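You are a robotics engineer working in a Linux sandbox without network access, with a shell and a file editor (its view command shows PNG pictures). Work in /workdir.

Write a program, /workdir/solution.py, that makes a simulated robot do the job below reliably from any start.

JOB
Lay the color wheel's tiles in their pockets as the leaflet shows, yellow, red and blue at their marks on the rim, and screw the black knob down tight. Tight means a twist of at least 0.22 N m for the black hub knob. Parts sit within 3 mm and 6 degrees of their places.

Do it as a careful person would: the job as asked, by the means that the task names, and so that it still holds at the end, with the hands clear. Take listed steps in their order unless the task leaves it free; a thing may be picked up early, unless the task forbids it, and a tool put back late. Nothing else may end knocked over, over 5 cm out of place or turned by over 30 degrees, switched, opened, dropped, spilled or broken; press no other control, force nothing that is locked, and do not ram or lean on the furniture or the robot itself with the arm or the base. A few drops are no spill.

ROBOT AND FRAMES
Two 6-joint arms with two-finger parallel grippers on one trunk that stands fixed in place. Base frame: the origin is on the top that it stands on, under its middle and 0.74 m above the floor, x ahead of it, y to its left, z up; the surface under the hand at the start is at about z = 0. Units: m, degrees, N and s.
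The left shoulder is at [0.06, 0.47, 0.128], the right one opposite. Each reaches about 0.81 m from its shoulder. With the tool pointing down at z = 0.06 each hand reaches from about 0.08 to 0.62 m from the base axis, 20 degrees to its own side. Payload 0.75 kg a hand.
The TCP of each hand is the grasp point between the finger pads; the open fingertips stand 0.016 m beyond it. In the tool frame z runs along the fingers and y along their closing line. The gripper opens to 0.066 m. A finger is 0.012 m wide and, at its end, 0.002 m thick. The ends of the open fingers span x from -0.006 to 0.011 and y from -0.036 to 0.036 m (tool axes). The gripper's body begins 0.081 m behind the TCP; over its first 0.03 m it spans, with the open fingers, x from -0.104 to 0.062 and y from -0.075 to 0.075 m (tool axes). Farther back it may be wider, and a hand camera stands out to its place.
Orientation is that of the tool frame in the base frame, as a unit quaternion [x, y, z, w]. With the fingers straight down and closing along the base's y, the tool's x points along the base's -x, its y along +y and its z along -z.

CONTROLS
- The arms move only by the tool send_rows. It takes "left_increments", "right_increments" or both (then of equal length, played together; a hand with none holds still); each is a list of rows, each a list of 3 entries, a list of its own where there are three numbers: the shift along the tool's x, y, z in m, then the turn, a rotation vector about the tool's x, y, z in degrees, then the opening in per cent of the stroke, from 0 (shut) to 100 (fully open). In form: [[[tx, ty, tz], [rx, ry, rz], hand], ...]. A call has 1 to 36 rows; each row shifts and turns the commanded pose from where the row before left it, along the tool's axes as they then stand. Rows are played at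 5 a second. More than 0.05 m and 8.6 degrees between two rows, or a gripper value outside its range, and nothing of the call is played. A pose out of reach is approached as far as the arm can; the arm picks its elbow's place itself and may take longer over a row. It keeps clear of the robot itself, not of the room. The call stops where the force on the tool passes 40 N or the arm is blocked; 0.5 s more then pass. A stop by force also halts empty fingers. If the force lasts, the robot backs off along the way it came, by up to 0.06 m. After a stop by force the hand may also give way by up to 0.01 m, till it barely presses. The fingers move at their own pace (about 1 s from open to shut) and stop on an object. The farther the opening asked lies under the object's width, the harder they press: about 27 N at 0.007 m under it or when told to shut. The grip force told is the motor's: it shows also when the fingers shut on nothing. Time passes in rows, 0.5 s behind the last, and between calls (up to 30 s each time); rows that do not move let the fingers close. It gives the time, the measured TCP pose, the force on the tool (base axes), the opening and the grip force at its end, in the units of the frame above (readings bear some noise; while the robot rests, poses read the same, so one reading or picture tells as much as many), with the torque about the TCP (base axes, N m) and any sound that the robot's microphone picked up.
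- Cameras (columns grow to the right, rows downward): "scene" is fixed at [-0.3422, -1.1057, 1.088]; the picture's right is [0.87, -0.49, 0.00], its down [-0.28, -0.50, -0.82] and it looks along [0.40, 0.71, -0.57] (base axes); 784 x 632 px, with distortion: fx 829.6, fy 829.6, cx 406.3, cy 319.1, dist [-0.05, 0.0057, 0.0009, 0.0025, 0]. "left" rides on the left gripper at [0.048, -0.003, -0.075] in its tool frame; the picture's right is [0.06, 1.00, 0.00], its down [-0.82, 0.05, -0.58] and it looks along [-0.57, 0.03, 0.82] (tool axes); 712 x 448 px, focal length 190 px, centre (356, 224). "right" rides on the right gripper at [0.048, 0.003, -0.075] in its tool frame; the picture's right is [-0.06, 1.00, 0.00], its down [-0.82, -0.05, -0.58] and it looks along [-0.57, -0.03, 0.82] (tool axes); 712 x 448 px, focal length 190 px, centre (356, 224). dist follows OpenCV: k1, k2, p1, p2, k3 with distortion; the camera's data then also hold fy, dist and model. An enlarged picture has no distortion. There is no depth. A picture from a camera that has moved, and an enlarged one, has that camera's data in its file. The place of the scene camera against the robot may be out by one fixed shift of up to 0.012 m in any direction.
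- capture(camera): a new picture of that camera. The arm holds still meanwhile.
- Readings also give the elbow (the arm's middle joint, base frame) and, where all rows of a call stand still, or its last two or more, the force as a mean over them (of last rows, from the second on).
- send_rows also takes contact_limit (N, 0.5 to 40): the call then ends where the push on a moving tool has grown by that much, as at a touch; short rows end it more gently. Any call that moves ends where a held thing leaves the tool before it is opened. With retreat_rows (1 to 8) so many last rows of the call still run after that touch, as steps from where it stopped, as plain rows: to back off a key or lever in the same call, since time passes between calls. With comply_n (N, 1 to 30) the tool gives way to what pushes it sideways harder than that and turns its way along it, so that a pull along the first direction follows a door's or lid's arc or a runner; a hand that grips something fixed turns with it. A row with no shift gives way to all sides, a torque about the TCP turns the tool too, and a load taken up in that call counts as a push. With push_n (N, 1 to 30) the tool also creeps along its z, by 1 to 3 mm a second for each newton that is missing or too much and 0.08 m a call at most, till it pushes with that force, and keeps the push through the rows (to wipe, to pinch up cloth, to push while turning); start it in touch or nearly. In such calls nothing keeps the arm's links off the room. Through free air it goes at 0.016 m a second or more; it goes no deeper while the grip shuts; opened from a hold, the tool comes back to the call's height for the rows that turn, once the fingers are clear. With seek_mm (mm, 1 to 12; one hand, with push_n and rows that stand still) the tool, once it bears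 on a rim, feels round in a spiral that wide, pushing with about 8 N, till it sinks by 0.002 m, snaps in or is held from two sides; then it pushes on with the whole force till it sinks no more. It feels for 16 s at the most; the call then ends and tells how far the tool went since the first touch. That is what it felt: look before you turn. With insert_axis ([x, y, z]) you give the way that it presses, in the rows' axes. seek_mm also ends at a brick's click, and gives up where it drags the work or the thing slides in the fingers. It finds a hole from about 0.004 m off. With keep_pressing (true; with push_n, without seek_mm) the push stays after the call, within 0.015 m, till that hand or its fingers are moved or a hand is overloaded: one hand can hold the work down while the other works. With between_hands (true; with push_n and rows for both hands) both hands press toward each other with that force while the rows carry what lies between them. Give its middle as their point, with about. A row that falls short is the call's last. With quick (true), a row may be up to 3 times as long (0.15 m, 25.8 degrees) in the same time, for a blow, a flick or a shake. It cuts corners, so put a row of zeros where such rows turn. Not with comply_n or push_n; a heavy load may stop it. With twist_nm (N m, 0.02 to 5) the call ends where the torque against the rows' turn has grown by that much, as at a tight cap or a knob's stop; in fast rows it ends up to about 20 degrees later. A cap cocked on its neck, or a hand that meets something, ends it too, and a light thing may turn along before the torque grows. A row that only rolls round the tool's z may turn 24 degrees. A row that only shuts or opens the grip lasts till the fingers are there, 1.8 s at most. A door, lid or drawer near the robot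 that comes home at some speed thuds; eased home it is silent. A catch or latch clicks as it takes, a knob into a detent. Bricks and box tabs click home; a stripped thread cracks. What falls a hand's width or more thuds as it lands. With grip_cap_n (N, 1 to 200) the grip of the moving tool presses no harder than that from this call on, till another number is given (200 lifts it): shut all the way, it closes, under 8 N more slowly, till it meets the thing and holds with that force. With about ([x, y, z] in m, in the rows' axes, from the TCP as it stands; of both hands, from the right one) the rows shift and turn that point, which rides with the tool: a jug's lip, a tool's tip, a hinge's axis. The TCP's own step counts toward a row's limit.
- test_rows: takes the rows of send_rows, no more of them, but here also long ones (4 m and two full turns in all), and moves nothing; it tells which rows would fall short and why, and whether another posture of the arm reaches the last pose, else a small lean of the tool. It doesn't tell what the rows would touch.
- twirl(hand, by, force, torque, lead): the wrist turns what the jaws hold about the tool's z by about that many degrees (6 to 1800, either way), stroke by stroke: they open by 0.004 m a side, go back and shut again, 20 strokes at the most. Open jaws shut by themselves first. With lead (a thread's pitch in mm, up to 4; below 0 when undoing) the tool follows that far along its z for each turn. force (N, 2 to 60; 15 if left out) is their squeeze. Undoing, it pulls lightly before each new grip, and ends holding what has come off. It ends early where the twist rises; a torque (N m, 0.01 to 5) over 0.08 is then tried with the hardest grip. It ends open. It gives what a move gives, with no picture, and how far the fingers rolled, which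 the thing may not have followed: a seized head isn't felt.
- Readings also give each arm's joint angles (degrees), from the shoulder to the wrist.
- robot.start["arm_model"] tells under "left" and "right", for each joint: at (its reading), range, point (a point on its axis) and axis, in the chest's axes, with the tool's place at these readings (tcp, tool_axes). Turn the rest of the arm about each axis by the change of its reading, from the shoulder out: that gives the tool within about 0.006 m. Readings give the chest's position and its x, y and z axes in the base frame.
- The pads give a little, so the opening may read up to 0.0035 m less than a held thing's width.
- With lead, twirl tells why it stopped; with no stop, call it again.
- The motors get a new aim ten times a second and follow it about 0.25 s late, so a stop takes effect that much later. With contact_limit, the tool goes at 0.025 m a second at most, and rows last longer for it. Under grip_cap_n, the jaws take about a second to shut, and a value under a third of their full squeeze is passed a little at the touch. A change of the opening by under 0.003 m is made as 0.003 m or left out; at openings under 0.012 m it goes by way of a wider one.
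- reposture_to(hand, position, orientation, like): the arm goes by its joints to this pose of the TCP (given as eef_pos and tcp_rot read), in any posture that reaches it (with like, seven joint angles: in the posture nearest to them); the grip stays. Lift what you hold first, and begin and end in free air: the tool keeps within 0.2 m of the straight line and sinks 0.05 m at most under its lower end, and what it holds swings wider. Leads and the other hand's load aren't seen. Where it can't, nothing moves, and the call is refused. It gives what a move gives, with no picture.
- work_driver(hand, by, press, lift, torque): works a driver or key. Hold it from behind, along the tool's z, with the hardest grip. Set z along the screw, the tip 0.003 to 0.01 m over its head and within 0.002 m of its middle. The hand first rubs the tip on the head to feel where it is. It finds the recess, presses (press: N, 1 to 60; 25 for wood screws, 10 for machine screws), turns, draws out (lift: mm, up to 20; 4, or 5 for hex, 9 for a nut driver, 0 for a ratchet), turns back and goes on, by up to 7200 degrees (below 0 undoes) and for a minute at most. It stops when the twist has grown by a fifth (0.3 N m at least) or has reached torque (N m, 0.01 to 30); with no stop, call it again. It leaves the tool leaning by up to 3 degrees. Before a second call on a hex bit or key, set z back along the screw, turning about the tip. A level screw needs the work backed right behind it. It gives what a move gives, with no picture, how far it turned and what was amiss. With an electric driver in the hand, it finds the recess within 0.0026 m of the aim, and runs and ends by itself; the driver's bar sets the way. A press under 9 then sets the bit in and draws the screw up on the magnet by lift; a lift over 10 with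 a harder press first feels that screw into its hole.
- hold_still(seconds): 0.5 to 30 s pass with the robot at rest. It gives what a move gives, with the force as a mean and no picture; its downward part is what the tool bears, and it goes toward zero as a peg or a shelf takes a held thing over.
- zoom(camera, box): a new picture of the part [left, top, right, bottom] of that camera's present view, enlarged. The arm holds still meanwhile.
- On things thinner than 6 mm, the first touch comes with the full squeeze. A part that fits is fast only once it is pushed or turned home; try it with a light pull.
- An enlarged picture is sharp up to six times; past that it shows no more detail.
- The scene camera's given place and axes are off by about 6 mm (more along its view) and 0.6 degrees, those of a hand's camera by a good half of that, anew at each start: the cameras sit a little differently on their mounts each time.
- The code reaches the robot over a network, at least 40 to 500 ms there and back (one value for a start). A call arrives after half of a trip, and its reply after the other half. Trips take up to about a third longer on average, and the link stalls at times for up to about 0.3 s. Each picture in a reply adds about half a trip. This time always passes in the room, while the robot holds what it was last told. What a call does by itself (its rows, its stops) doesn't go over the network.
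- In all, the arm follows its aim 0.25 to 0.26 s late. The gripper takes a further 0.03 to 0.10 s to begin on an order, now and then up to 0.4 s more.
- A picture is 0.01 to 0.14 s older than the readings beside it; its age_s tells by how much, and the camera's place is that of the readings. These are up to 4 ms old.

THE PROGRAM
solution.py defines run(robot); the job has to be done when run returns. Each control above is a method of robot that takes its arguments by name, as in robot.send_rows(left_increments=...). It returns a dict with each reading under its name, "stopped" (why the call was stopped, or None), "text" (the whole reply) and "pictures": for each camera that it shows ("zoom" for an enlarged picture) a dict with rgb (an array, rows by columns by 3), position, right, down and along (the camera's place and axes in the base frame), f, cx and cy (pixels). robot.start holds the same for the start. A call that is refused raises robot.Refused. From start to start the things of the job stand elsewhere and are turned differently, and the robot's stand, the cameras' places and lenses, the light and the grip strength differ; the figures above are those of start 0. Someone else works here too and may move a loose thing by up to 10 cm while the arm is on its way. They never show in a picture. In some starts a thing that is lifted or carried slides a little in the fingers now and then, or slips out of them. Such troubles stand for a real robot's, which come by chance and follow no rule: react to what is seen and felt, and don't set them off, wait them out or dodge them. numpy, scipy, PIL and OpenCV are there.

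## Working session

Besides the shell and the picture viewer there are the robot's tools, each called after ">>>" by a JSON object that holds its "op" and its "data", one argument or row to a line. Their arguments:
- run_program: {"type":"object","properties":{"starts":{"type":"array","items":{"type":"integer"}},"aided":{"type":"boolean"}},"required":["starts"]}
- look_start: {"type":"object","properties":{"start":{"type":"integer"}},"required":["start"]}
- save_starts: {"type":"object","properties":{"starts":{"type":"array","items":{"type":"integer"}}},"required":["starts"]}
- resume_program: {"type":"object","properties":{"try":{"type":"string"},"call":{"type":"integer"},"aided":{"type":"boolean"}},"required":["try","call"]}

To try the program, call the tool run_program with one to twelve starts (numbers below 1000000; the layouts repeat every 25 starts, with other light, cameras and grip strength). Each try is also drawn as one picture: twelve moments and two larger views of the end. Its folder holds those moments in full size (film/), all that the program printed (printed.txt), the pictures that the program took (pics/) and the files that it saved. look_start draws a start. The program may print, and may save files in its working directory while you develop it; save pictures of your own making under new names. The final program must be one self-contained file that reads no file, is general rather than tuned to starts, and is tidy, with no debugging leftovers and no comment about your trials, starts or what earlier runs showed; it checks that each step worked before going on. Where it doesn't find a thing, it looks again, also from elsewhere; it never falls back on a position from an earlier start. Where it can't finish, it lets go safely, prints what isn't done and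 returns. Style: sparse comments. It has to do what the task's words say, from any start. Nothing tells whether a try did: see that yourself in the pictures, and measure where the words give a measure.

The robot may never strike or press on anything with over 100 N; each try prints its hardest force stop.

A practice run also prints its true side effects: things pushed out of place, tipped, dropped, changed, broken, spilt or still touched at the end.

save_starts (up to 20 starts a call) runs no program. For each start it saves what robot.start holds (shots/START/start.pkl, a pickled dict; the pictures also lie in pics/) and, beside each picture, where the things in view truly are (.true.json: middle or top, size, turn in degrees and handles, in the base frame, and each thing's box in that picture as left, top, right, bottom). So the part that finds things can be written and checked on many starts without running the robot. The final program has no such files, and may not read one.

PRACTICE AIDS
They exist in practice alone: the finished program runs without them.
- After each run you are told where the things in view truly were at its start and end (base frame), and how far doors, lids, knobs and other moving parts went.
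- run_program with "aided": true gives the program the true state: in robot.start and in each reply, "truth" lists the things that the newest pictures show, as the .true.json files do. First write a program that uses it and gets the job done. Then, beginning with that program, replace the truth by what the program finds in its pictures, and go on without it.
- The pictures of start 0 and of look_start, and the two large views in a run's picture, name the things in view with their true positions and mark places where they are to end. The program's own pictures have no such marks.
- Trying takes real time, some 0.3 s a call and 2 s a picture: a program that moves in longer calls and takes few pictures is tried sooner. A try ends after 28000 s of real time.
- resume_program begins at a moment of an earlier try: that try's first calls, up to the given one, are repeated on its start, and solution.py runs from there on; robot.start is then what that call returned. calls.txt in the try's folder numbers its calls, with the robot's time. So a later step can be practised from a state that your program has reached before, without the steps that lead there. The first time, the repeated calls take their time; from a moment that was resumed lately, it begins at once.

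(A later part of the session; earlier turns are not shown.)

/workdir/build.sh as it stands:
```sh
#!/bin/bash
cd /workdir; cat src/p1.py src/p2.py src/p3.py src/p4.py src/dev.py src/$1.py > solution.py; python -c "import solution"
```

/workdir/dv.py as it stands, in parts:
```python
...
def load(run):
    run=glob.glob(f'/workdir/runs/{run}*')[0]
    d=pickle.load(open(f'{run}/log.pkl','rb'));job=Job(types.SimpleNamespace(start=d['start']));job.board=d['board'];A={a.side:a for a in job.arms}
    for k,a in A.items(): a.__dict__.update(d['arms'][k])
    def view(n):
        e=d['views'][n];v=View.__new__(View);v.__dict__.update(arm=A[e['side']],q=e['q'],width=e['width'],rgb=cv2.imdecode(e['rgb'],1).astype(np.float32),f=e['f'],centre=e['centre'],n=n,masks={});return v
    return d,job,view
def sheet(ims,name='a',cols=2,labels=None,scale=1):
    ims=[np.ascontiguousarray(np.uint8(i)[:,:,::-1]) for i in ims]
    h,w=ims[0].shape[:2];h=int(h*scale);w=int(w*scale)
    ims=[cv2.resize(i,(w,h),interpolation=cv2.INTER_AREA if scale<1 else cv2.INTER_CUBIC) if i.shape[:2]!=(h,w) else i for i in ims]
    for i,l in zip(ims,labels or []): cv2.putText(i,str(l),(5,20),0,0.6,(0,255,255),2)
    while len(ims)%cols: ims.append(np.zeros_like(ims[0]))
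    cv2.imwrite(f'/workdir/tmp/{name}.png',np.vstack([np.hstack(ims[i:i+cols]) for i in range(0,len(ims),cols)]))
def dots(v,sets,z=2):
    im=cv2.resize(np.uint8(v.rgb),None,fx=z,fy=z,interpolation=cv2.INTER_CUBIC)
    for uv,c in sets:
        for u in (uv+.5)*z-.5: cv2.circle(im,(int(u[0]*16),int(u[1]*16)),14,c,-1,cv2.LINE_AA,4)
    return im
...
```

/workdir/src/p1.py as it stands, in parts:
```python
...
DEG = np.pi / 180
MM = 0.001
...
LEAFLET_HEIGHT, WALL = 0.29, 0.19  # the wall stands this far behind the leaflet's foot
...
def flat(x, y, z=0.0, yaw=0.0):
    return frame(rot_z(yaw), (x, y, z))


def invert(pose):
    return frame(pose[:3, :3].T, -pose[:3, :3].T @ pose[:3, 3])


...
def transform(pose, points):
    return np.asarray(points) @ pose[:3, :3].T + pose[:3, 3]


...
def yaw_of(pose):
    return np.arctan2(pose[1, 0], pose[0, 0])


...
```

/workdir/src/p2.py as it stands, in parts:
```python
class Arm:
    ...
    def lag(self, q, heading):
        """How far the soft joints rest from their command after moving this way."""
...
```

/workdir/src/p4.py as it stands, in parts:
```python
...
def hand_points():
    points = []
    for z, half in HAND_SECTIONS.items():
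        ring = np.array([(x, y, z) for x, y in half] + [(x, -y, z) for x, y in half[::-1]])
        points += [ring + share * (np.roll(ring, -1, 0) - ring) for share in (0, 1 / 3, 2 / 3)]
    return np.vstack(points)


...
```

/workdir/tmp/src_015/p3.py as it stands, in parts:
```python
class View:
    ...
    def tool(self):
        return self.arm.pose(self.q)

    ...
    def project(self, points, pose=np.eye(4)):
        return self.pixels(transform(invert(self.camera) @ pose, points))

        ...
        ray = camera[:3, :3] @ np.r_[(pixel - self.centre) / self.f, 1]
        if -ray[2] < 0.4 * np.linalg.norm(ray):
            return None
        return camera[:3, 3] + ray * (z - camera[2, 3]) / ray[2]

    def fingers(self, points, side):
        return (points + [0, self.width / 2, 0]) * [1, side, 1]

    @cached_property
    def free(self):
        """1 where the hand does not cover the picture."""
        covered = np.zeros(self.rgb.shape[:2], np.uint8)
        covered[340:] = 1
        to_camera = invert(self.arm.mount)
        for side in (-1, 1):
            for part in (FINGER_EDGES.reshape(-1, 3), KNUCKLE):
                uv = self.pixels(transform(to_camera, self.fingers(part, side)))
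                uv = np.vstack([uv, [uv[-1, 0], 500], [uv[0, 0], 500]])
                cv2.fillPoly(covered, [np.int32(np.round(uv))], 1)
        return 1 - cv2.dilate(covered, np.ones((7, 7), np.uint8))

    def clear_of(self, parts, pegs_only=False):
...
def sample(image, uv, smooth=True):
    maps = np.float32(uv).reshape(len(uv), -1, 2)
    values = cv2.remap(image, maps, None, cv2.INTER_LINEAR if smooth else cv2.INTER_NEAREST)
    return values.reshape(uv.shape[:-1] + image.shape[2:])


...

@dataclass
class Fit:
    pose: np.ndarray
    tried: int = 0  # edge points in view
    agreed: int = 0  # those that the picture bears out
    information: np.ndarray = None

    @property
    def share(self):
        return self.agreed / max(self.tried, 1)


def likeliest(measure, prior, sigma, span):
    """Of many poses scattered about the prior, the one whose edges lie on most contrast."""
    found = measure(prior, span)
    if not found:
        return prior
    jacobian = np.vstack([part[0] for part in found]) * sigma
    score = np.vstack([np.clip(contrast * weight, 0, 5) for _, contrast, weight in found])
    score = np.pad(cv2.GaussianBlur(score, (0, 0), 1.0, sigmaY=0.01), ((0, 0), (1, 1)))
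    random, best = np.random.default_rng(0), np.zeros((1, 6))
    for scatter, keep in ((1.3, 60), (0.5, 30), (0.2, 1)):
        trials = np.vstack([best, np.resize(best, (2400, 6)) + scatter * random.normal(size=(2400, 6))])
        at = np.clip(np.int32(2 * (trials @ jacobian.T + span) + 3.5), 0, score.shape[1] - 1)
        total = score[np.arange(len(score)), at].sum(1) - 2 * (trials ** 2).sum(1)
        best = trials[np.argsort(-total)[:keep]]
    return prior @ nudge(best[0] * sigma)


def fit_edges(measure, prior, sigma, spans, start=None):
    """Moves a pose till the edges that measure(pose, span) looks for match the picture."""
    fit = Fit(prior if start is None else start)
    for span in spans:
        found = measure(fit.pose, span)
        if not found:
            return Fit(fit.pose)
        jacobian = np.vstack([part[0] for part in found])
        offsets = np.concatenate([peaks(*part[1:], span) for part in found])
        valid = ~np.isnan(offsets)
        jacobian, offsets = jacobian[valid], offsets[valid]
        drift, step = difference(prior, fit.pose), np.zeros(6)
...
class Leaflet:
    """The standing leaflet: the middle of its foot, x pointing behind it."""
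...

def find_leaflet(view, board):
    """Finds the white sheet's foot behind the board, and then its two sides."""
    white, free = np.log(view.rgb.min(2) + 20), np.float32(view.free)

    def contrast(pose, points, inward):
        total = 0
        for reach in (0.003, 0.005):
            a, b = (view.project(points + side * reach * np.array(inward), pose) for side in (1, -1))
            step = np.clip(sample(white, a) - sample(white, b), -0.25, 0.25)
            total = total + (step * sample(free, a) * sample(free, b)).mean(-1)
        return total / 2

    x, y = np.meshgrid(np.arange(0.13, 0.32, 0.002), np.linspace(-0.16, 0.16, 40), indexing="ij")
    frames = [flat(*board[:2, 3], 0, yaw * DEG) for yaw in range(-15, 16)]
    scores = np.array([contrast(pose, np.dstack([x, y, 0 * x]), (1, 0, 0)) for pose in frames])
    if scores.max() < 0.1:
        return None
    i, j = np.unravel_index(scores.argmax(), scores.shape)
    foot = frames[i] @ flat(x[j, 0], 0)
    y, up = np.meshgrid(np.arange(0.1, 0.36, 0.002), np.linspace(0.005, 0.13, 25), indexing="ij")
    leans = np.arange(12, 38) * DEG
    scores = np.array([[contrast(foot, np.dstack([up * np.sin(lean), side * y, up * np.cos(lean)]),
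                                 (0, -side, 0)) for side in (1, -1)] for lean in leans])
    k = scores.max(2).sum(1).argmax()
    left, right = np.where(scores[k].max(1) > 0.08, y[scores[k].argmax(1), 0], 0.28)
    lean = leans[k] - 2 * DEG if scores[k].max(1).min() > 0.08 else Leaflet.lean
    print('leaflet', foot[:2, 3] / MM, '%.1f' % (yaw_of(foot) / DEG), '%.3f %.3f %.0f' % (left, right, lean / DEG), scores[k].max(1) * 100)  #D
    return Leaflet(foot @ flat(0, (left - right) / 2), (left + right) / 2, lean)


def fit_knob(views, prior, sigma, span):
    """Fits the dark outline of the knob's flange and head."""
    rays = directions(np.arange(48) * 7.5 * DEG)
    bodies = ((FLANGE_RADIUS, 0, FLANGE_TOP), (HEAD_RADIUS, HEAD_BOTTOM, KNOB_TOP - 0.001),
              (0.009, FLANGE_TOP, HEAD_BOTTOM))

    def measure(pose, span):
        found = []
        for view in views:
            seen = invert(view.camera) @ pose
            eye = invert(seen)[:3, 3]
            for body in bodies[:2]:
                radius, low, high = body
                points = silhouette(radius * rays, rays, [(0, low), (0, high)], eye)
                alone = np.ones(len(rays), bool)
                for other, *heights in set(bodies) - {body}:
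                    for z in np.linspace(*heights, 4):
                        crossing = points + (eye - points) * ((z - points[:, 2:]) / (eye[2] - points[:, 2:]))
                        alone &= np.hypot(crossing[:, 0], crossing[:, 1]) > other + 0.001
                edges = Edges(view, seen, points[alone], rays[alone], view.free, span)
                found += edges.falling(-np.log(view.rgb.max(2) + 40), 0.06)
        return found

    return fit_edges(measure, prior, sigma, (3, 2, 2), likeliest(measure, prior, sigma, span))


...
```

View /workdir/start0/pics/000_scene.png

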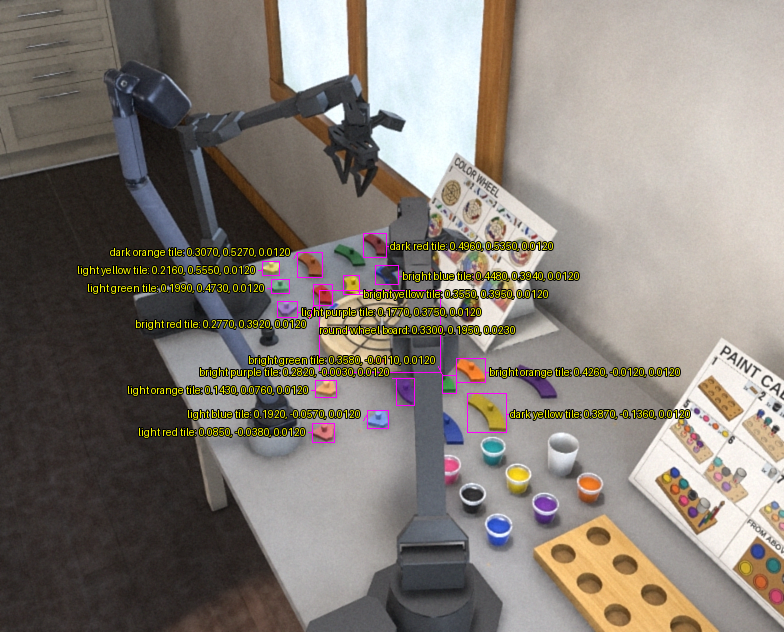

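```bash
cd /workdir && cat > tmp/z.py <<'E'
import sys; sys.path.insert(0,'/workdir')
from dv import *
ims=[];lab=[]
for run,ns in (('017_start104',(196,197,205,207,211,213)),('017_start112',(191,192,193,200,203,209))):
    d,job,view=load(run)
    for n in ns:
        ims.append(cv2.resize(view(n).rgb[150:340,240:470],None,fx=2,fy=2,interpolation=cv2.INTER_CUBIC).clip(0,255));lab.append(n)
sheet(ims,labels=lab,cols=3)
E
python tmp/z.py
```

```text
(no output)
```

View /workdir/tmp/a.png

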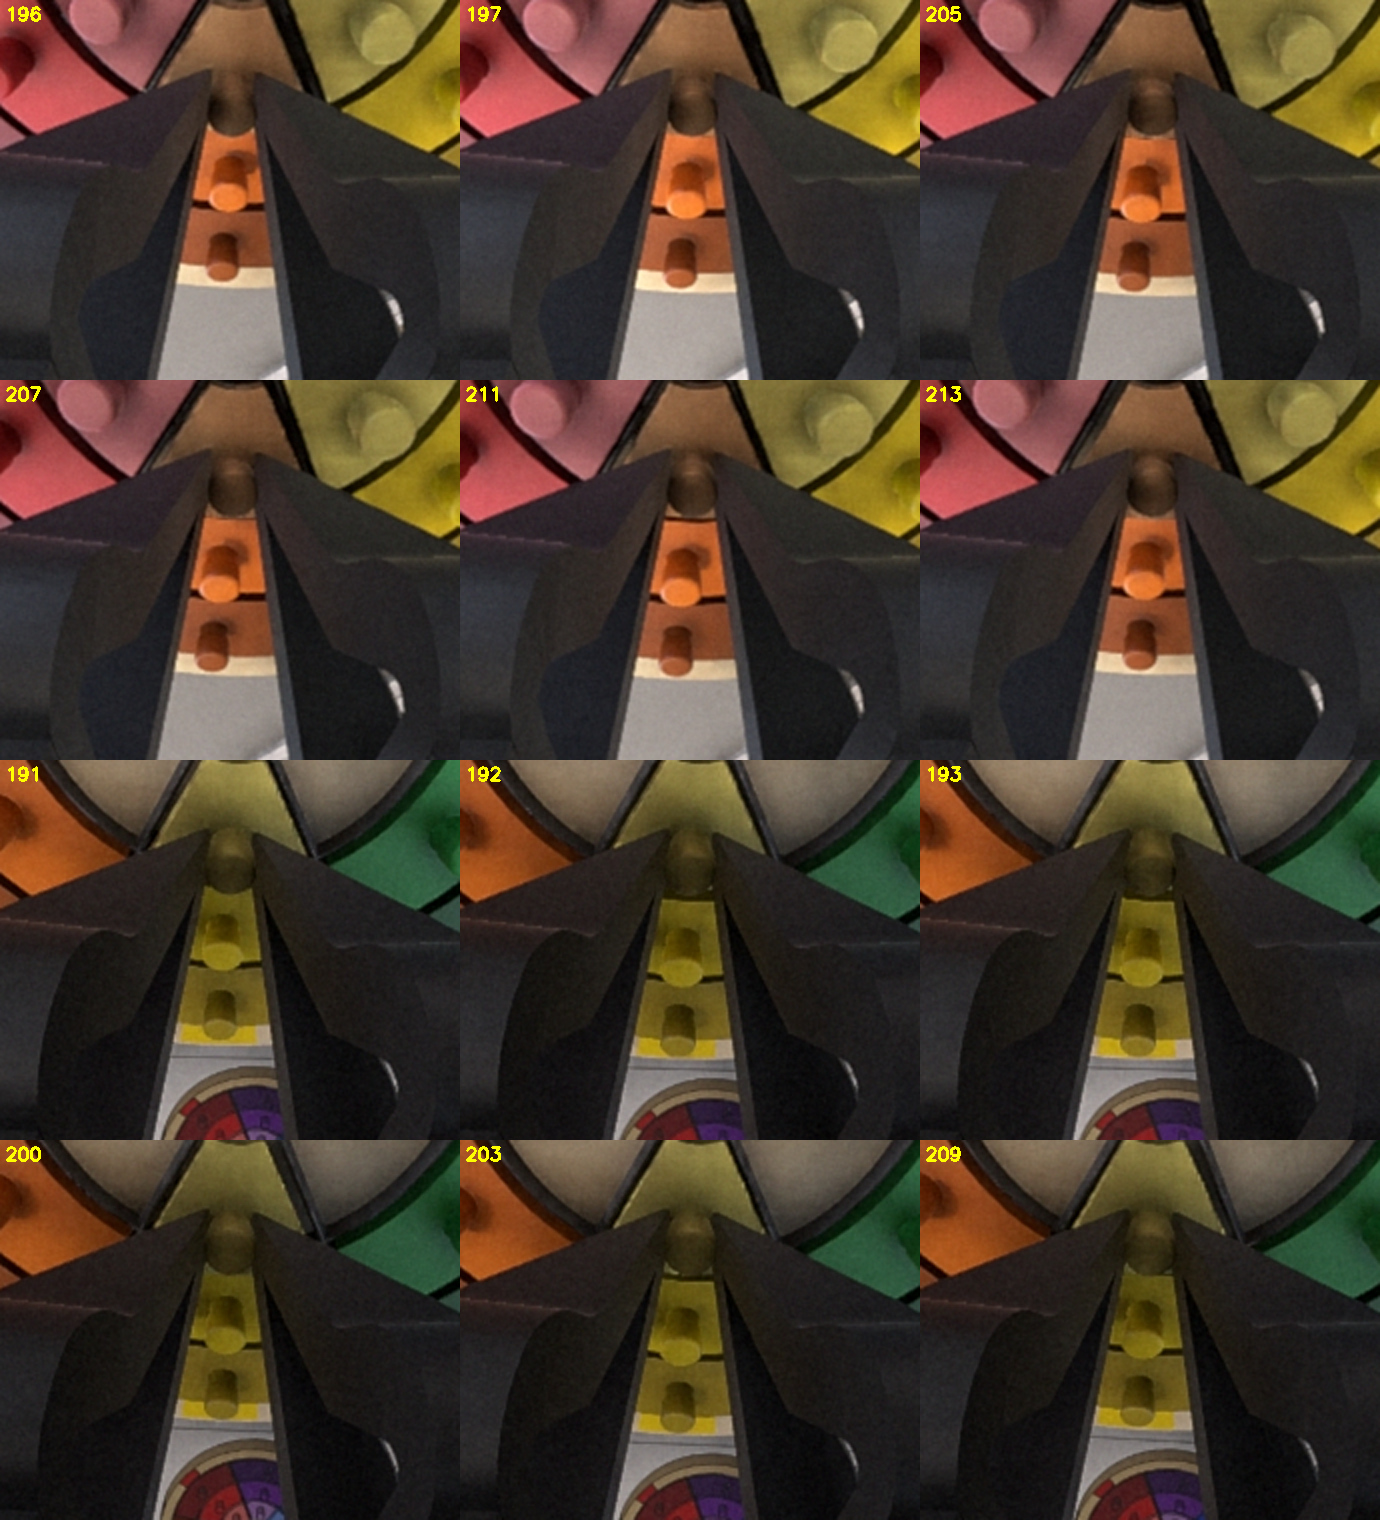

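```bash
cd /workdir && cat > tmp/z.py <<'E'
import sys; sys.path.insert(0,'/workdir')
from dv import *
np.set_printoptions(precision=2)
for run in ('017_start100','017_start104','017_start112'):
    d,job,view=load(run)
    for a in job.arms:
        S=[]
        for e in d['views']:
            if e['side']==a.side and e['heading'].any():
                S.append(e['q']-e['command']-a.lag(e['q'],e['heading']))
        S=np.array(S)/DEG
        print(run,a.side,len(S),'median',np.median(S,0),'p10',np.percentile(S,10,0),'p90',np.percentile(S,90,0))
E
python tmp/z.py; grep -h "^leaflet" runs/017*/printed.txt; python - <<'E'
import glob,json,collections
c=collections.defaultdict(list)
for s in range(25):
    seen={}
    for f in glob.glob(f'/workdir/shots/{s}/pics/*.true.json'):
        d=json.load(open(f))
        for t in (d if isinstance(d,list) else d['things']): seen[t['name']]=t
    for k,t in seen.items():
        if 'tile' not in k: c[k].append((s,t.get('centre') or t.get('top'),t.get('size')))
for k,v in c.items(): print(k,len(v),v[:3])
E
```

```text
017_start100 left 181 median [-0.02  0.05 -0.02  0.02 -0.07 -0.04] p10 [-0.22 -0.27 -0.39 -0.28 -0.39 -0.29] p90 [0.15 0.34 0.28 0.29 0.29 0.35]
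017_start100 right 25 median [ 0.18  0.05  0.05 -0.14  0.07  0.17] p10 [ 0.01 -0.34 -0.53 -0.43 -0.25 -0.00] p90 [0.40 0.48 0.85 0.17 0.61 0.55]
017_start104 left 216 median [-0.01 -0.06  0.16 -0.01  0.01 -0.03] p10 [-0.17 -0.67 -0.10 -0.30 -0.32 -0.28] p90 [0.15 0.17 0.46 0.29 0.32 0.24]
017_start104 right 28 median [-0.06  0.12  0.05  0.09  0.05 -0.01] p10 [-0.24 -0.33 -0.81 -0.14 -0.23 -0.37] p90 [0.10 0.56 0.89 0.28 0.51 0.22]
017_start112 left 231 median [ 0.08 -0.03  0.08 -0.03  0.02  0.10] p10 [-0.14 -0.40 -0.50 -0.29 -0.39 -0.15] p90 [0.23 0.30 0.60 0.21 0.41 0.39]
017_start112 right 45 median [ 0.04  0.02  0.20 -0.11  0.05  0.06] p10 [-0.14 -0.48 -0.31 -0.44 -0.51 -0.25] p90 [0.21 0.34 1.25 0.21 0.52 0.31]
leaflet [502.2 185.8] -3.0 0.258 0.162 25 [22.3 24.9]
leaflet [541.1 253.5] -1.0 0.196 0.226 25 [22.3 24.8]
leaflet [550.0 143.1] 0.0 0.128 0.292 27 [17.4 25.0]
leaflet [556.8 138.0] -4.0 0.182 0.242 27 [20.1 25.0]
round wheel board 25 [(0, [0.33, 0.195, 0.023], [0.274, 0.274, 0.046]), (1, [0.319, 0.159, 0.023], [0.274, 0.274, 0.046]), (2, [0.38, 0.145, 0.023], [0.274, 0.274, 0.046])]
```

```bash
cd /workdir && python - <<'E'
import re
s=open('src/p3.py').read()
a=s.index('def find_leaflet');b=s.index('def fit_knob')
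new='''def find_leaflet(views, board):
    """Finds the white sheet's foot behind the board, and then its two sides."""
    images = [(view, np.log(view.rgb.min(2) + 20), np.float32(view.free)) for view in views]

    def contrast(pose, points, inward):
        total, count = 0, 1e-6
        for view, white, free in images:
            for reach in (0.002, 0.005):
                a, b = (view.project(points + side * reach * np.array(inward), pose) for side in (1, -1))
                seen = sample(free, a) * sample(free, b)
                total = total + (np.clip(sample(white, a) - sample(white, b), -0.25, 0.25) * seen).sum(-1)
                count = count + seen.sum(-1)
        return total / np.maximum(count, 2 * points.shape[1])

    x, y = np.meshgrid(np.arange(0.13, 0.32, 0.002), np.linspace(-0.22, 0.22, 50), indexing="ij")
    frames = [flat(*board[:2, 3], 0, yaw * DEG) for yaw in np.arange(-15, 15.1, 0.5)]
    scores = np.array([contrast(pose, np.dstack([x, y, 0 * x]), (1, 0, 0)) for pose in frames])
    print('foot %.2f' % scores.max())  #D
    if scores.max() < 0.08:
        return None
    i, j = np.unravel_index(scores.argmax(), scores.shape)
    foot = frames[i] @ flat(x[j, 0], 0)
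    y, up = np.meshgrid(np.arange(0.08, 0.36, 0.002), np.linspace(0.005, 0.13, 25), indexing="ij")
    leans = np.arange(12, 38) * DEG
    scores = np.array([[contrast(foot, np.dstack([up * np.sin(lean), side * y, up * np.cos(lean)]),
                                 (0, -side, 0)) for side in (1, -1)] for lean in leans])
    k = scores.max(2).sum(1).argmax()
    left, right = np.where(scores[k].max(1) > 0.08, y[scores[k].argmax(1), 0], 0.28)
    lean = leans[k] - 2 * DEG if scores[k].max(1).min() > 0.08 else Leaflet.lean
    print('leaflet', foot[:2, 3] / MM, '%.1f' % (yaw_of(foot) / DEG), '%.3f %.3f %.0f' % (left, right, lean / DEG), scores[k].max(1) * 100)  #D
    return Leaflet(foot @ flat(0, (left - right) / 2), (left + right) / 2, lean)


'''
open('src/p3.py','w').write(s[:a]+new+s[b:])
E
cat > tmp/z.py <<'E'
import sys; sys.path.insert(0,'/workdir')
from dv import *
ims=[];lab=[]
for run in ('017_start100','017_start104','017_start112','017_start124'):
    d,job,view=load(run)
    l=[x for x in open(f'/workdir/runs/{run}/printed.txt') if x.startswith('CAL')][0]
    m=re.findall(r'\[([^\]]*)\]',l) if 0 else None
    if run.endswith('124'): job.board=flat(.3852,.150,0,.41*DEG)
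    r=[n for n in range(30) if d['views'][n]['side']=='right']
    print(run,r[:11])
    for ns in ([7],[7,8,r[7]]):
        lf=find_leaflet([view(n) for n in ns],job.board);print(transform(lf.pose,[[0,lf.half,0],[0,-lf.half,0]])[:,:2].ravel()/MM)
    s=np.linspace(0,1,40)[:,None];P=[]
    for side in(-1,1):
        P+=[np.array([0,side*lf.half,0])+s*np.array([np.sin(lf.lean+2*DEG),0,np.cos(lf.lean+2*DEG)])*.3,np.array([0,side*lf.half,0])+s*[.19,0,0]]
    P+=[np.array([0,-lf.half,0])+s*[0,2*lf.half,0]]
    P=transform(lf.pose,np.vstack(P))
    ims+=[dots(view(n),[(view(n).project(P),(255,0,0))],1)[:340] for n in ns];lab+=ns
sheet(ims,cols=3,labels=lab,scale=.85)
E
python tmp/z.py
```

```text
017_start100 [11, 12, 13, 14, 15, 16, 17, 18, 19, 20, 21]
foot 0.22
leaflet [503.2 187.5] -3.5 0.260 0.164 27 [21.4 25.0]
[519.1 447.0 493.2  23.8]
foot 0.22
leaflet [503.3 189.0] -3.0 0.258 0.166 27 [22.6 24.3]
[516.8 446.6 494.6  23.2]
017_start104 [11, 12, 13, 14, 15, 16, 17, 18, 19, 20, 21]
foot 0.23
leaflet [542.5 252.9] -1.5 0.200 0.226 26 [22.0 24.4]
[547.8 452.9 536.6  27.0]
foot 0.22
leaflet [542.6 254.4] -1.0 0.196 0.228 25 [24.2 19.7]
[546.0 450.4 538.6  26.5]
017_start112 [11, 12, 13, 14, 15, 16, 17, 18, 19, 20, 21]
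foot 0.19
leaflet [549.6 147.9] 1.0 0.124 0.304 28 [18.0 25.0]
[ 547.4  271.9  554.9 -156.1]
foot 0.10
leaflet [551.6 147.9] 1.0 0.124 0.304 27 [22.3 12.8]
[ 549.4  271.9  556.9 -156.0]
017_start124 [11, 12, 13, 14, 15, 16, 17, 18, 19, 20, 21]
foot 0.22
leaflet [556.9 139.5] -3.5 0.180 0.246 27 [20.8 25.0]
[ 567.9  319.2  541.9 -106.0]
foot 0.21
leaflet [554.9 139.6] -3.5 0.178 0.244 27 [23.5 22.5]
[ 565.7  317.3  540.0 -103.9]
```

View /workdir/tmp/a.png

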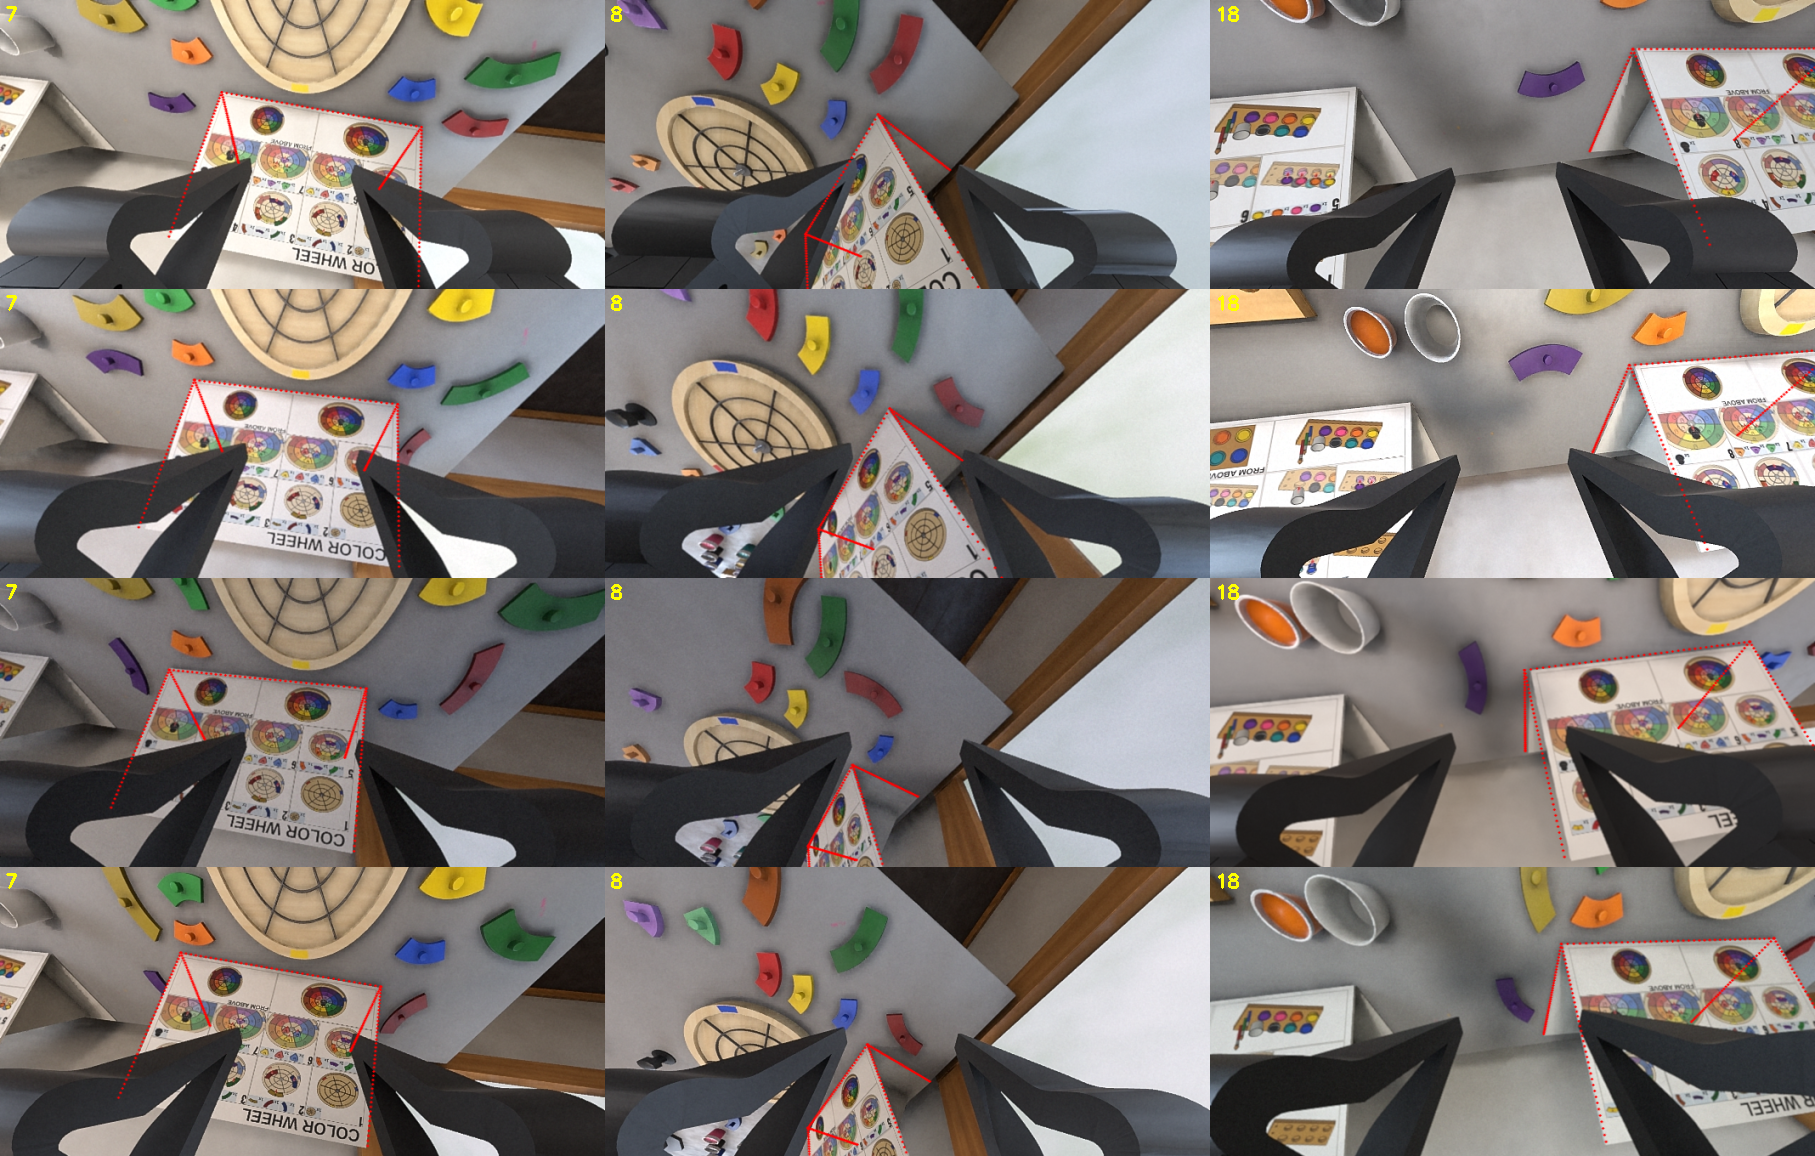

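```bash
cd /workdir && python - <<'E'
s=open('src/p3.py').read()
a=s.index('@dataclass\nclass Leaflet');b=s.index('def fit_knob')
new='''@dataclass
class Leaflet:
    """The standing leaflet: the middle of its foot, x pointing behind it."""
    pose: np.ndarray
    half: float
    lean: float = 22 * DEG

    def distance(self, points):
        x, y, z = transform(invert(self.pose), points).T
        lean = self.lean - 2 * DEG
        gaps = np.array([z * np.sin(lean) - x * np.cos(lean), x - WALL - 0.03,
                         np.abs(y) - self.half, z - LEAFLET_HEIGHT])
        return np.linalg.norm(np.maximum(gaps, 0), axis=0) + np.minimum(gaps.max(0), 0)


def white_step(view, pose, points, inward):
    """For each row of points, how much whiter the picture is on their inward side."""
    total = 0
    for reach in (0.002, 0.005):
        a, b = (view.project(points + side * reach * np.array(inward), pose) for side in (1, -1))
        step = np.clip(sample(view.white, a) - sample(view.white, b), -0.25, 0.25)
        total = total + (step * sample(view.free, a, False) * sample(view.free, b, False)).mean(-1)
    return total / 2


def foot_scores(view, pose, xs, half):
    x, y = np.meshgrid(xs, np.linspace(-half, half, 50), indexing="ij")
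    return white_step(view, pose, np.dstack([x, y, 0 * x]), (1, 0, 0))


def side_scores(view, pose, ys, lean, side):
    y, up = np.meshgrid(ys, np.linspace(0.005, 0.13, 25), indexing="ij")
    return white_step(view, pose, np.dstack([up * np.sin(lean), y, up * np.cos(lean)]), (0, -side, 0))


def find_leaflet(view, board):
    """Finds the white sheet's foot behind the board, and then its two sides."""
    xs, ys, leans = np.arange(0.13, 0.32, 0.002), np.arange(0.08, 0.36, 0.002), np.arange(12, 38) * DEG
    frames = [flat(*board[:2, 3], 0, yaw * DEG) for yaw in np.arange(-15, 15.1, 0.5)]
    scores = np.array([foot_scores(view, pose, xs, 0.22) for pose in frames])
    print('foot %.2f' % scores.max())  #D
    if scores.max() < 0.08:
        return None
    i, j = np.unravel_index(scores.argmax(), scores.shape)
    foot = frames[i] @ flat(xs[j], 0)
    scores = np.array([[side_scores(view, foot, side * ys, lean, side) for side in (1, -1)] for lean in leans])
    k = scores.max(2).sum(1).argmax()
    left, right = np.where(scores[k].max(1) > 0.08, ys[scores[k].argmax(1)], 0.3)
    lean = leans[k] if scores[k].max(1).min() > 0.08 else Leaflet.lean
    print('leaflet', foot[:2, 3] / MM, '%.1f' % (yaw_of(foot) / DEG), '%.3f %.3f %.0f' % (left, right, lean / DEG), scores[k].max(1) * 100)  #D
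    return Leaflet(foot @ flat(0, (left - right) / 2), (left + right) / 2, lean)


def shift_leaflet(view, leaflet, side):
    """The leaflet moved to where this picture has its corner on that side."""
    shifts, pose = np.arange(-0.024, 0.025, 0.002), leaflet.pose
    scores = foot_scores(view, pose @ flat(0, side * (leaflet.half - 0.06)), shifts, 0.06)
    print('shift x %.0f %.2f' % (shifts[scores.argmax()] / MM, scores.max()), end=' ')  #D
    pose = pose @ flat(shifts[scores.argmax()] if scores.max() > 0.1 else 0, 0)
    scores = side_scores(view, pose, side * leaflet.half + shifts, leaflet.lean, side)
    print('y %.0f %.2f' % (shifts[scores.argmax()] / MM, scores.max()))  #D
    pose = pose @ flat(0, shifts[scores.argmax()] if scores.max() > 0.1 else 0)
    return Leaflet(pose, leaflet.half, leaflet.lean)


'''
s=s[:a]+new+s[b:]
s=s.replace('''    @cached_property
    def chroma(self):''','''    @cached_property
    def white(self):
        return np.log(self.rgb.min(2) + 20)

    @cached_property
    def chroma(self):''')
open('src/p3.py','w').write(s)
E
cat > tmp/z.py <<'E'
import sys; sys.path.insert(0,'/workdir')
from dv import *
for run in ('017_start100','017_start104','017_start112','017_start124'):
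    d,job,view=load(run)
    if run.endswith('124'): job.board=flat(.3852,.150,0,.41*DEG)
    lf=find_leaflet(view(7),job.board)
    shift_leaflet(view(8),lf,1);shift_leaflet(view(18),lf,-1)
    if run.endswith('124'):
        for n in (57,58,63,64,65): print(n,d['views'][n]['side'],end=' ');shift_leaflet(view(n),lf,-1)
E
python tmp/z.py; grep -n "^dark purple" -A8 runs/017_start124/printed.txt | head -40 | cut -c1-200
```

```text
foot 0.22
leaflet [503.2 187.5] -3.5 0.260 0.164 29 [21.5 25.0]
shift x -4 0.17 y -2 0.24
shift x 0 0.23 y 0 0.24
foot 0.23
leaflet [542.5 252.9] -1.5 0.200 0.226 28 [22.0 24.4]
shift x -4 0.23 y -4 0.25
shift x 4 0.23 y 4 0.23
foot 0.19
leaflet [549.6 147.9] 1.0 0.124 0.304 30 [18.0 25.0]
shift x 0 0.09 y -2 0.24
shift x 4 0.22 y 10 0.25
foot 0.22
leaflet [556.9 139.5] -3.5 0.180 0.246 29 [20.5 25.0]
shift x -4 0.23 y -2 0.23
shift x 0 0.24 y 2 0.22
57 left shift x -24 0.00 y -24 0.00
58 left shift x -24 0.00 y -24 0.00
63 left shift x -24 0.00 y -24 0.00
64 right shift x 22 0.12 y 22 -0.01
65 right shift x 16 0.07 y -16 0.08
78:dark purple tile right 5.1 turn -60 tilt 24 [ 634.1 -187.9    0.0] [244.0  40.0] t 205.3
79- pick 64 0.99 92 [-0.1 -0.2  0.1  0.0 -0.0  0.0] [-1.1 -1.8  4.0  0.2 -0.3  0.1]
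80- pick 65 1.00 57 [-0.1 -0.1  0.1  0.0 -0.0 -0.1] [ 1.1 -1.0  0.1  0.2 -0.2 -0.0]
81- width 0.0107 20.0 [-2.1  0.8  0.4 -0.0  0.1  0.1]
82-  wide 0.08 0.10 [-0.1  0.2 -0.0  0.1 -0.0 -5.3]
83- set L 0 0 66 0.08 49 [ 0.4 -0.1  0.1 -0.0  0.0  1.2]   | [-1.4  1.4 58.2  0.0  0.1  0.3] 0.0 h 58.2
84-  wide 0.06 0.08 [-0.5  0.1 -0.1  0.1 -0.1 -3.4]
85- set L 0 0 67 0.06 49 [-0.1  0.0 -0.0  0.0 -0.0 -1.1]   | [-10.4   7.1  24.0   0.9   0.6   1.5] 0.0 h 24.0
86-  wide 0.06 0.06 [-0.2  0.1 -0.0  0.0 -0.0 -2.1]
--
142:dark purple tile right 3.9 turn -15 tilt 12 [ 627.7 -230.2    0.0] [244.0  40.0] t 320.0
143- pick 97 0.94 77 [ 0.3 -0.1  0.2  0.0  0.0  0.2] [-2.9 11.8 -5.6 -0.9  0.3  1.3]
144- pick 98 0.94 72 [-0.1  0.1  0.2  0.0 -0.0 -0.1] [-6.3 10.9  8.0 -0.5 -1.0  0.7]
145- pick 99 0.96 71 [-0.1 -0.1 -0.4  0.0 -0.0  0.1] [-6.0  8.3  8.3 -0.1 -1.0  0.6]
146- pick 100 0.90 70 [-0.2  0.2  0.0 -0.0 -0.0 -0.1] [-3.7  5.3  6.5 -0.3 -0.5  0.1]
147- pick 101 0.96 67 [ 0.1 -0.2  0.3 -0.0 -0.0  0.0] [-2.1  5.1  1.9 -0.3 -0.2  0.3]
148- pick 102 0.93 69 [-0.2  0.1 -0.4  0.0 -0.0  0.1] [-2.5  3.6  3.9  0.3 -0.6  0.5]
149- pick 103 0.93 67 [ 0.1 -0.1  0.2  0.0 -0.0 -0.0] [ 1.5  2.9 -3.9 -0.2  0.7  0.1]
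150- pick 104 0.95 66 [-0.1 -0.2  0.3  0.1 -0.1  0.1] [-1.4  1.9  2.0  0.2 -0.1  0.5]
--
155:dark purple tile left 0.0 turn 0 tilt 0 [244.9  38.1  -0.4] None t 245.5
156- pick 108 1.00 92 [-0.6 -3.6  1.2 -0.0  0.1  0.2] [ 0.3  6.3  4.4 -0.3 -0.1  0.3]
157- pick 109 1.00 74 [-0.1 -0.1  0.2  0.0  0.1 -0.0] [-0.6 -0.6 -1.9  0.4 -0.1 -0.1]
158- width 0.0107 19.5 [ 0.1  0.1  1.0 -0.1 -0.0 -0.0]
159- set L 0 0 110 1.00 73 [-0.3 -0.1 -0.1 -0.4  1.4 -0.2] | 0.74 174 [2.0 5.3 0.1 1.4] | [ 2.3  3.0 39.0 -0.2  1.3 -1.4] 4.6 h 39.0
160- set L 0 0 111 1.00 73 [-0.1  0.0  0.1  0.1  0.1  0.1] | 0.83 182 [-0.0  0.4  0.0  0.2] | [-0.0  0.3  9.6  0.3  0.2 -0.2] 0.3 h 9.6
161-  wide 0.88 0.68 [-3.2  2.2 -0.3 -1.9 -1.9 -3.6]
162- set L 0 1 112 0.88 73 [-2.4  0.6  1.1  4.5  5.8 -2.2] | 0.86 177 [ 0.1 -0.1 -0.1  0.1] | [-3.1  1.7  5.1  4.9  6.0 -2.4] 5.5 h 4.1
163- set L 0 0 113 0.92 74 [-2.1 -0.0  1.5  0.7  3.2 -2.9] | 0.85 183 [-0.2  0.0 -0.0 -0.0] | [-1.7 -0.3 10.3  0.5  2.9 -3.0] 3.9 h 10.3
```

```bash
cd /workdir && cat > tmp/z.py <<'E'
import sys; sys.path.insert(0,'/workdir')
from dv import *
run='017_start124'
d,job,view=load(run)
job.board=flat(.3852,.150,0,.41*DEG)
lf=find_leaflet(view(7),job.board)
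s=np.linspace(0,1,40)[:,None];P=[]
for side in(-1,1):
    P+=[np.array([0,side*lf.half,0])+s*np.array([np.sin(lf.lean),0,np.cos(lf.lean)])*.3,np.array([0,side*lf.half,0])+s*[.19,0,0]]
P+=[np.array([0,-lf.half,0])+s*[0,2*lf.half,0]]
P=transform(lf.pose,np.vstack(P))
ns=(18,62,64,65)
sheet([dots(view(n),[(view(n).project(P),(255,0,0))],1) for n in ns],cols=2,labels=ns)
for n in ns: print(view(n).tool[:3,3],view(n).q/DEG, job.leaflet and lf.distance(transform(view(n).tool,hand_points())).min())
E
python tmp/z.py; ls runs/017_start124/film | head -20; grep -n "" runs/017_start124/calls.txt | sed -n 150,175p | cut -c1-160
```

```text
foot 0.22
leaflet [556.9 139.5] -3.5 0.180 0.246 29 [20.5 25.0]
[ 0.5 -0.2  0.2] [29.1 34.0 45.1 -0.2 87.0 32.8] 0.15111831710207838
[0.4 0.2 0.0] [-31.6  34.7  80.8   0.3  66.5 -94.8] 0.09376462320645262
[ 0.6 -0.2  0.1] [ 21.4  60.3  34.1  15.6  69.0 140.1] 0.04888437506835893
[ 0.6 -0.2  0.0] [ 21.4  62.3  39.1  16.5  62.1 137.8] 0.04729924980470085
00_0s.png
01_59s.png
02_117s.png
03_193s.png
04_306s.png
05_470s.png
06_767s.png
07_944s.png
08_1163s.png
09_1441s.png
10_1783s.png
11_2126s.png
150:150 235.4 s send_rows
151:151 235.5 s capture
152:152 236.5 s send_rows
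153:153 236.6 s capture
154:154 238.1 s send_rows
155:155 238.1 s capture
156:156 239.4 s send_rows
157:157 241.1 s send_rows
158:158 241.2 s capture
159:159 242.3 s reposture_to
160:160 245.5 s send_rows
161:161 249.9 s send_rows
162:162 249.9 s capture
163:163 252.0 s send_rows
164:164 252.0 s capture
165:165 253.5 s send_rows
166:166 258.3 s send_rows
167:167 258.3 s capture
168:168 260.6 s send_rows
169:169 260.6 s capture
170:170 262.1 s send_rows
171:171 262.1 s capture
172:172 263.6 s send_rows
173:173 263.7 s capture
174:174 265.1 s send_rows
175:175 265.2 s capture
```

View /workdir/tmp/a.png

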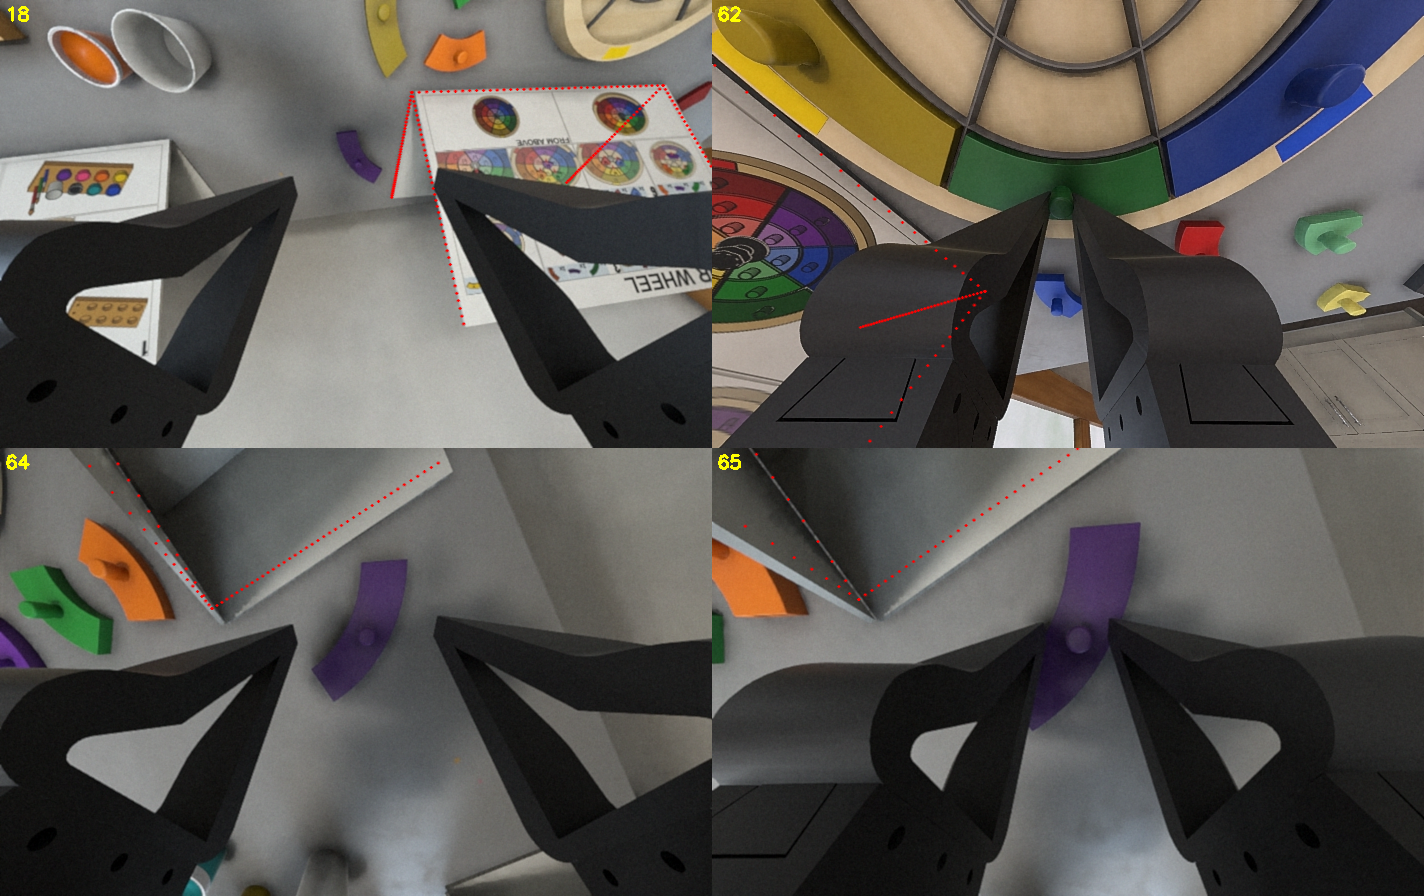

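```bash
cd /workdir && python - <<'E'
import cv2,numpy as np,glob
f=sorted(glob.glob('runs/017_start124/film/*.png'))
ims=[cv2.imread(x) for x in f[:4]];print(ims[0].shape)
d=cv2.absdiff(ims[0],ims[3])*3
cv2.imwrite('tmp/a.png',np.vstack([np.hstack([ims[0],ims[3]]),np.hstack([cv2.absdiff(ims[0],ims[2])*3,d])]))
E
sed -n 20,80p runs/017_start124/printed.txt | grep -v "^ set\|^  wide" | cut -c1-170; grep -n "" runs/017_start124/calls.txt | sed -n 125,150p | cut -c1-60
```

```text
(400, 640, 3)
dark blue tile right 2.0 turn 0 tilt 0 [ 332.1 -186.1    0.0] [244.0  40.0] t 97.2
 pick 21 0.17 92 [-1.7  4.3 -0.5 -0.0 -0.0  6.1] [-2.3 -6.1  0.4 -0.3 -0.4  5.9]
Trying again: the dark blue tile is not where it was.
 search 23
dark blue tile right 2.3 turn -30 tilt 0 [ 290.6 -137.4    0.0] [244.0  40.0] t 108.5
 pick 24 1.00 79 [-0.4  0.4 -0.1  0.0  0.0  0.2] [-1.5  0.8 -0.5 -0.2 -0.2  0.4]
 pick 25 0.98 61 [ 0.2  0.1  0.1 -0.0  0.0 -0.1] [ 1.2  0.9 -0.4 -0.1  0.1 -0.0]
 width 0.0107 20.1 [-0.1 -0.6  1.1 -0.0  0.1 -0.0]
dark blue tile left 0.0 turn 0 tilt 0 [245.3  40.7  -0.1] None t 54.4
 pick 29 1.00 92 [ 0.1 -0.9  1.0  0.0  0.1 -0.3] [ 1.6  4.9  3.3 -0.6 -0.1 -0.2]
 pick 30 1.00 74 [ 0.0  0.0  0.2  0.1  0.1 -0.0] [-0.6 -1.3 -0.8  0.2 -0.0 -0.2]
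 width 0.0107 20.7 [ 0.2  0.1  0.5 -0.1 -0.1  0.3]
 seat dark blue tile 36 0.97 92 [-0.2 -0.2  0.5 -0.0 -0.1 -0.0] 0.3
dark red tile left 2.7 turn -135 tilt 12 [620.4 380.9   0.0] None t 151.8
 pick 37 1.00 92 [-0.7 -0.1 -1.0  0.0 -0.0 -0.1] [-4.5 -1.0  1.7 -0.3 -0.4 -0.3]
 pick 38 0.98 62 [-0.2  0.2 -0.1 -0.0 -0.0  0.1] [ 0.7  0.7  0.6 -0.2 -0.2  0.1]
 width 0.0106 20.1 [ 2.2 -0.1  0.2 -0.0  0.5  0.1]
 seat dark red tile 45 0.98 65 [ 0.1 -0.2  0.1 -0.0  0.0 -0.0] 0.2
dark yellow tile right 2.2 turn 0 tilt 0 [ 465.0 -154.7    0.0] [244.0  40.0] t 132.3
 pick 46 1.00 91 [ 0.1 -0.4  0.2  0.0  0.1  0.4] [ 0.9  1.0  1.2 -0.1 -0.2  0.6]
 pick 47 0.99 71 [ 0.2 -0.4 -0.1  0.0  0.1  0.1] [ 1.5  0.6 -0.5 -0.1 -0.0  0.1]
 width 0.0107 20.2 [-1.5  0.3  1.0 -0.0 -0.0  0.0]
dark yellow tile left 0.2 turn 0 tilt 0 [245.5  39.3  -0.0] None t 180.9
 pick 51 1.00 92 [ 0.3  2.6  0.6  0.1  0.0 -0.1] [ 0.4 -3.4  2.2 -0.3  0.2 -0.3]
 pick 52 1.00 73 [ 0.1 -0.1  0.5  0.1  0.1  0.1] [-0.2 -1.8 -1.0  0.5 -0.4  0.1]
 width 0.0107 20.1 [ 0.2 -0.2  0.0  0.1  0.1  0.1]
 seat dark yellow tile 56 1.00 88 [ 0.3 -0.4  0.6 -0.0 -0.1 -0.2] 0.3
dark green tile left 0.0 turn 0 tilt 0 [477.6 479.5   0.0] None t 221.8
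 pick 57 1.00 92 [-0.3 -0.5 -0.5 -0.0  0.1  0.1] [-0.9  1.6  0.1  0.0 -0.3  0.2]
 pick 58 1.00 73 [ 0.4  0.3 -0.4 -0.0  0.1  0.0] [-1.8 -0.7 -1.9 -0.2 -0.2  0.6]
 width 0.0107 20.0 [ 0.3  0.8  0.4 -0.2  0.1 -0.6]
 seat dark green tile 63 0.98 92 [ 0.2 -0.4  0.4  0.0 -0.1 -0.1] 0.3
dark purple tile right 5.1 turn -60 tilt 24 [ 634.1 -187.9    0.0] [244.0  40.0] t 205.3
 pick 64 0.99 92 [-0.1 -0.2  0.1  0.0 -0.0  0.0] [-1.1 -1.8  4.0  0.2 -0.3  0.1]
 pick 65 1.00 57 [-0.1 -0.1  0.1  0.0 -0.0 -0.1] [ 1.1 -1.0  0.1  0.2 -0.2 -0.0]
125:125 200.7 s send_rows
126:126 201.5 s reposture_to
127:127 205.3 s send_rows
128:128 208.5 s send_rows
129:129 208.6 s capture
130:130 210.6 s send_rows
131:131 210.7 s capture
132:132 211.9 s send_rows
133:133 215.5 s send_rows
134:134 215.5 s capture
135:135 217.2 s send_rows
136:136 217.3 s capture
137:137 218.7 s send_rows
138:138 218.8 s capture
139:139 220.0 s send_rows
140:140 221.8 s send_rows
141:141 221.9 s capture
142:142 222.8 s reposture_to
143:143 226.1 s send_rows
144:144 226.2 s capture
145:145 228.4 s send_rows
146:146 228.5 s capture
147:147 229.9 s send_rows
148:148 233.7 s send_rows
149:149 233.8 s capture
150:150 235.4 s send_rows
```

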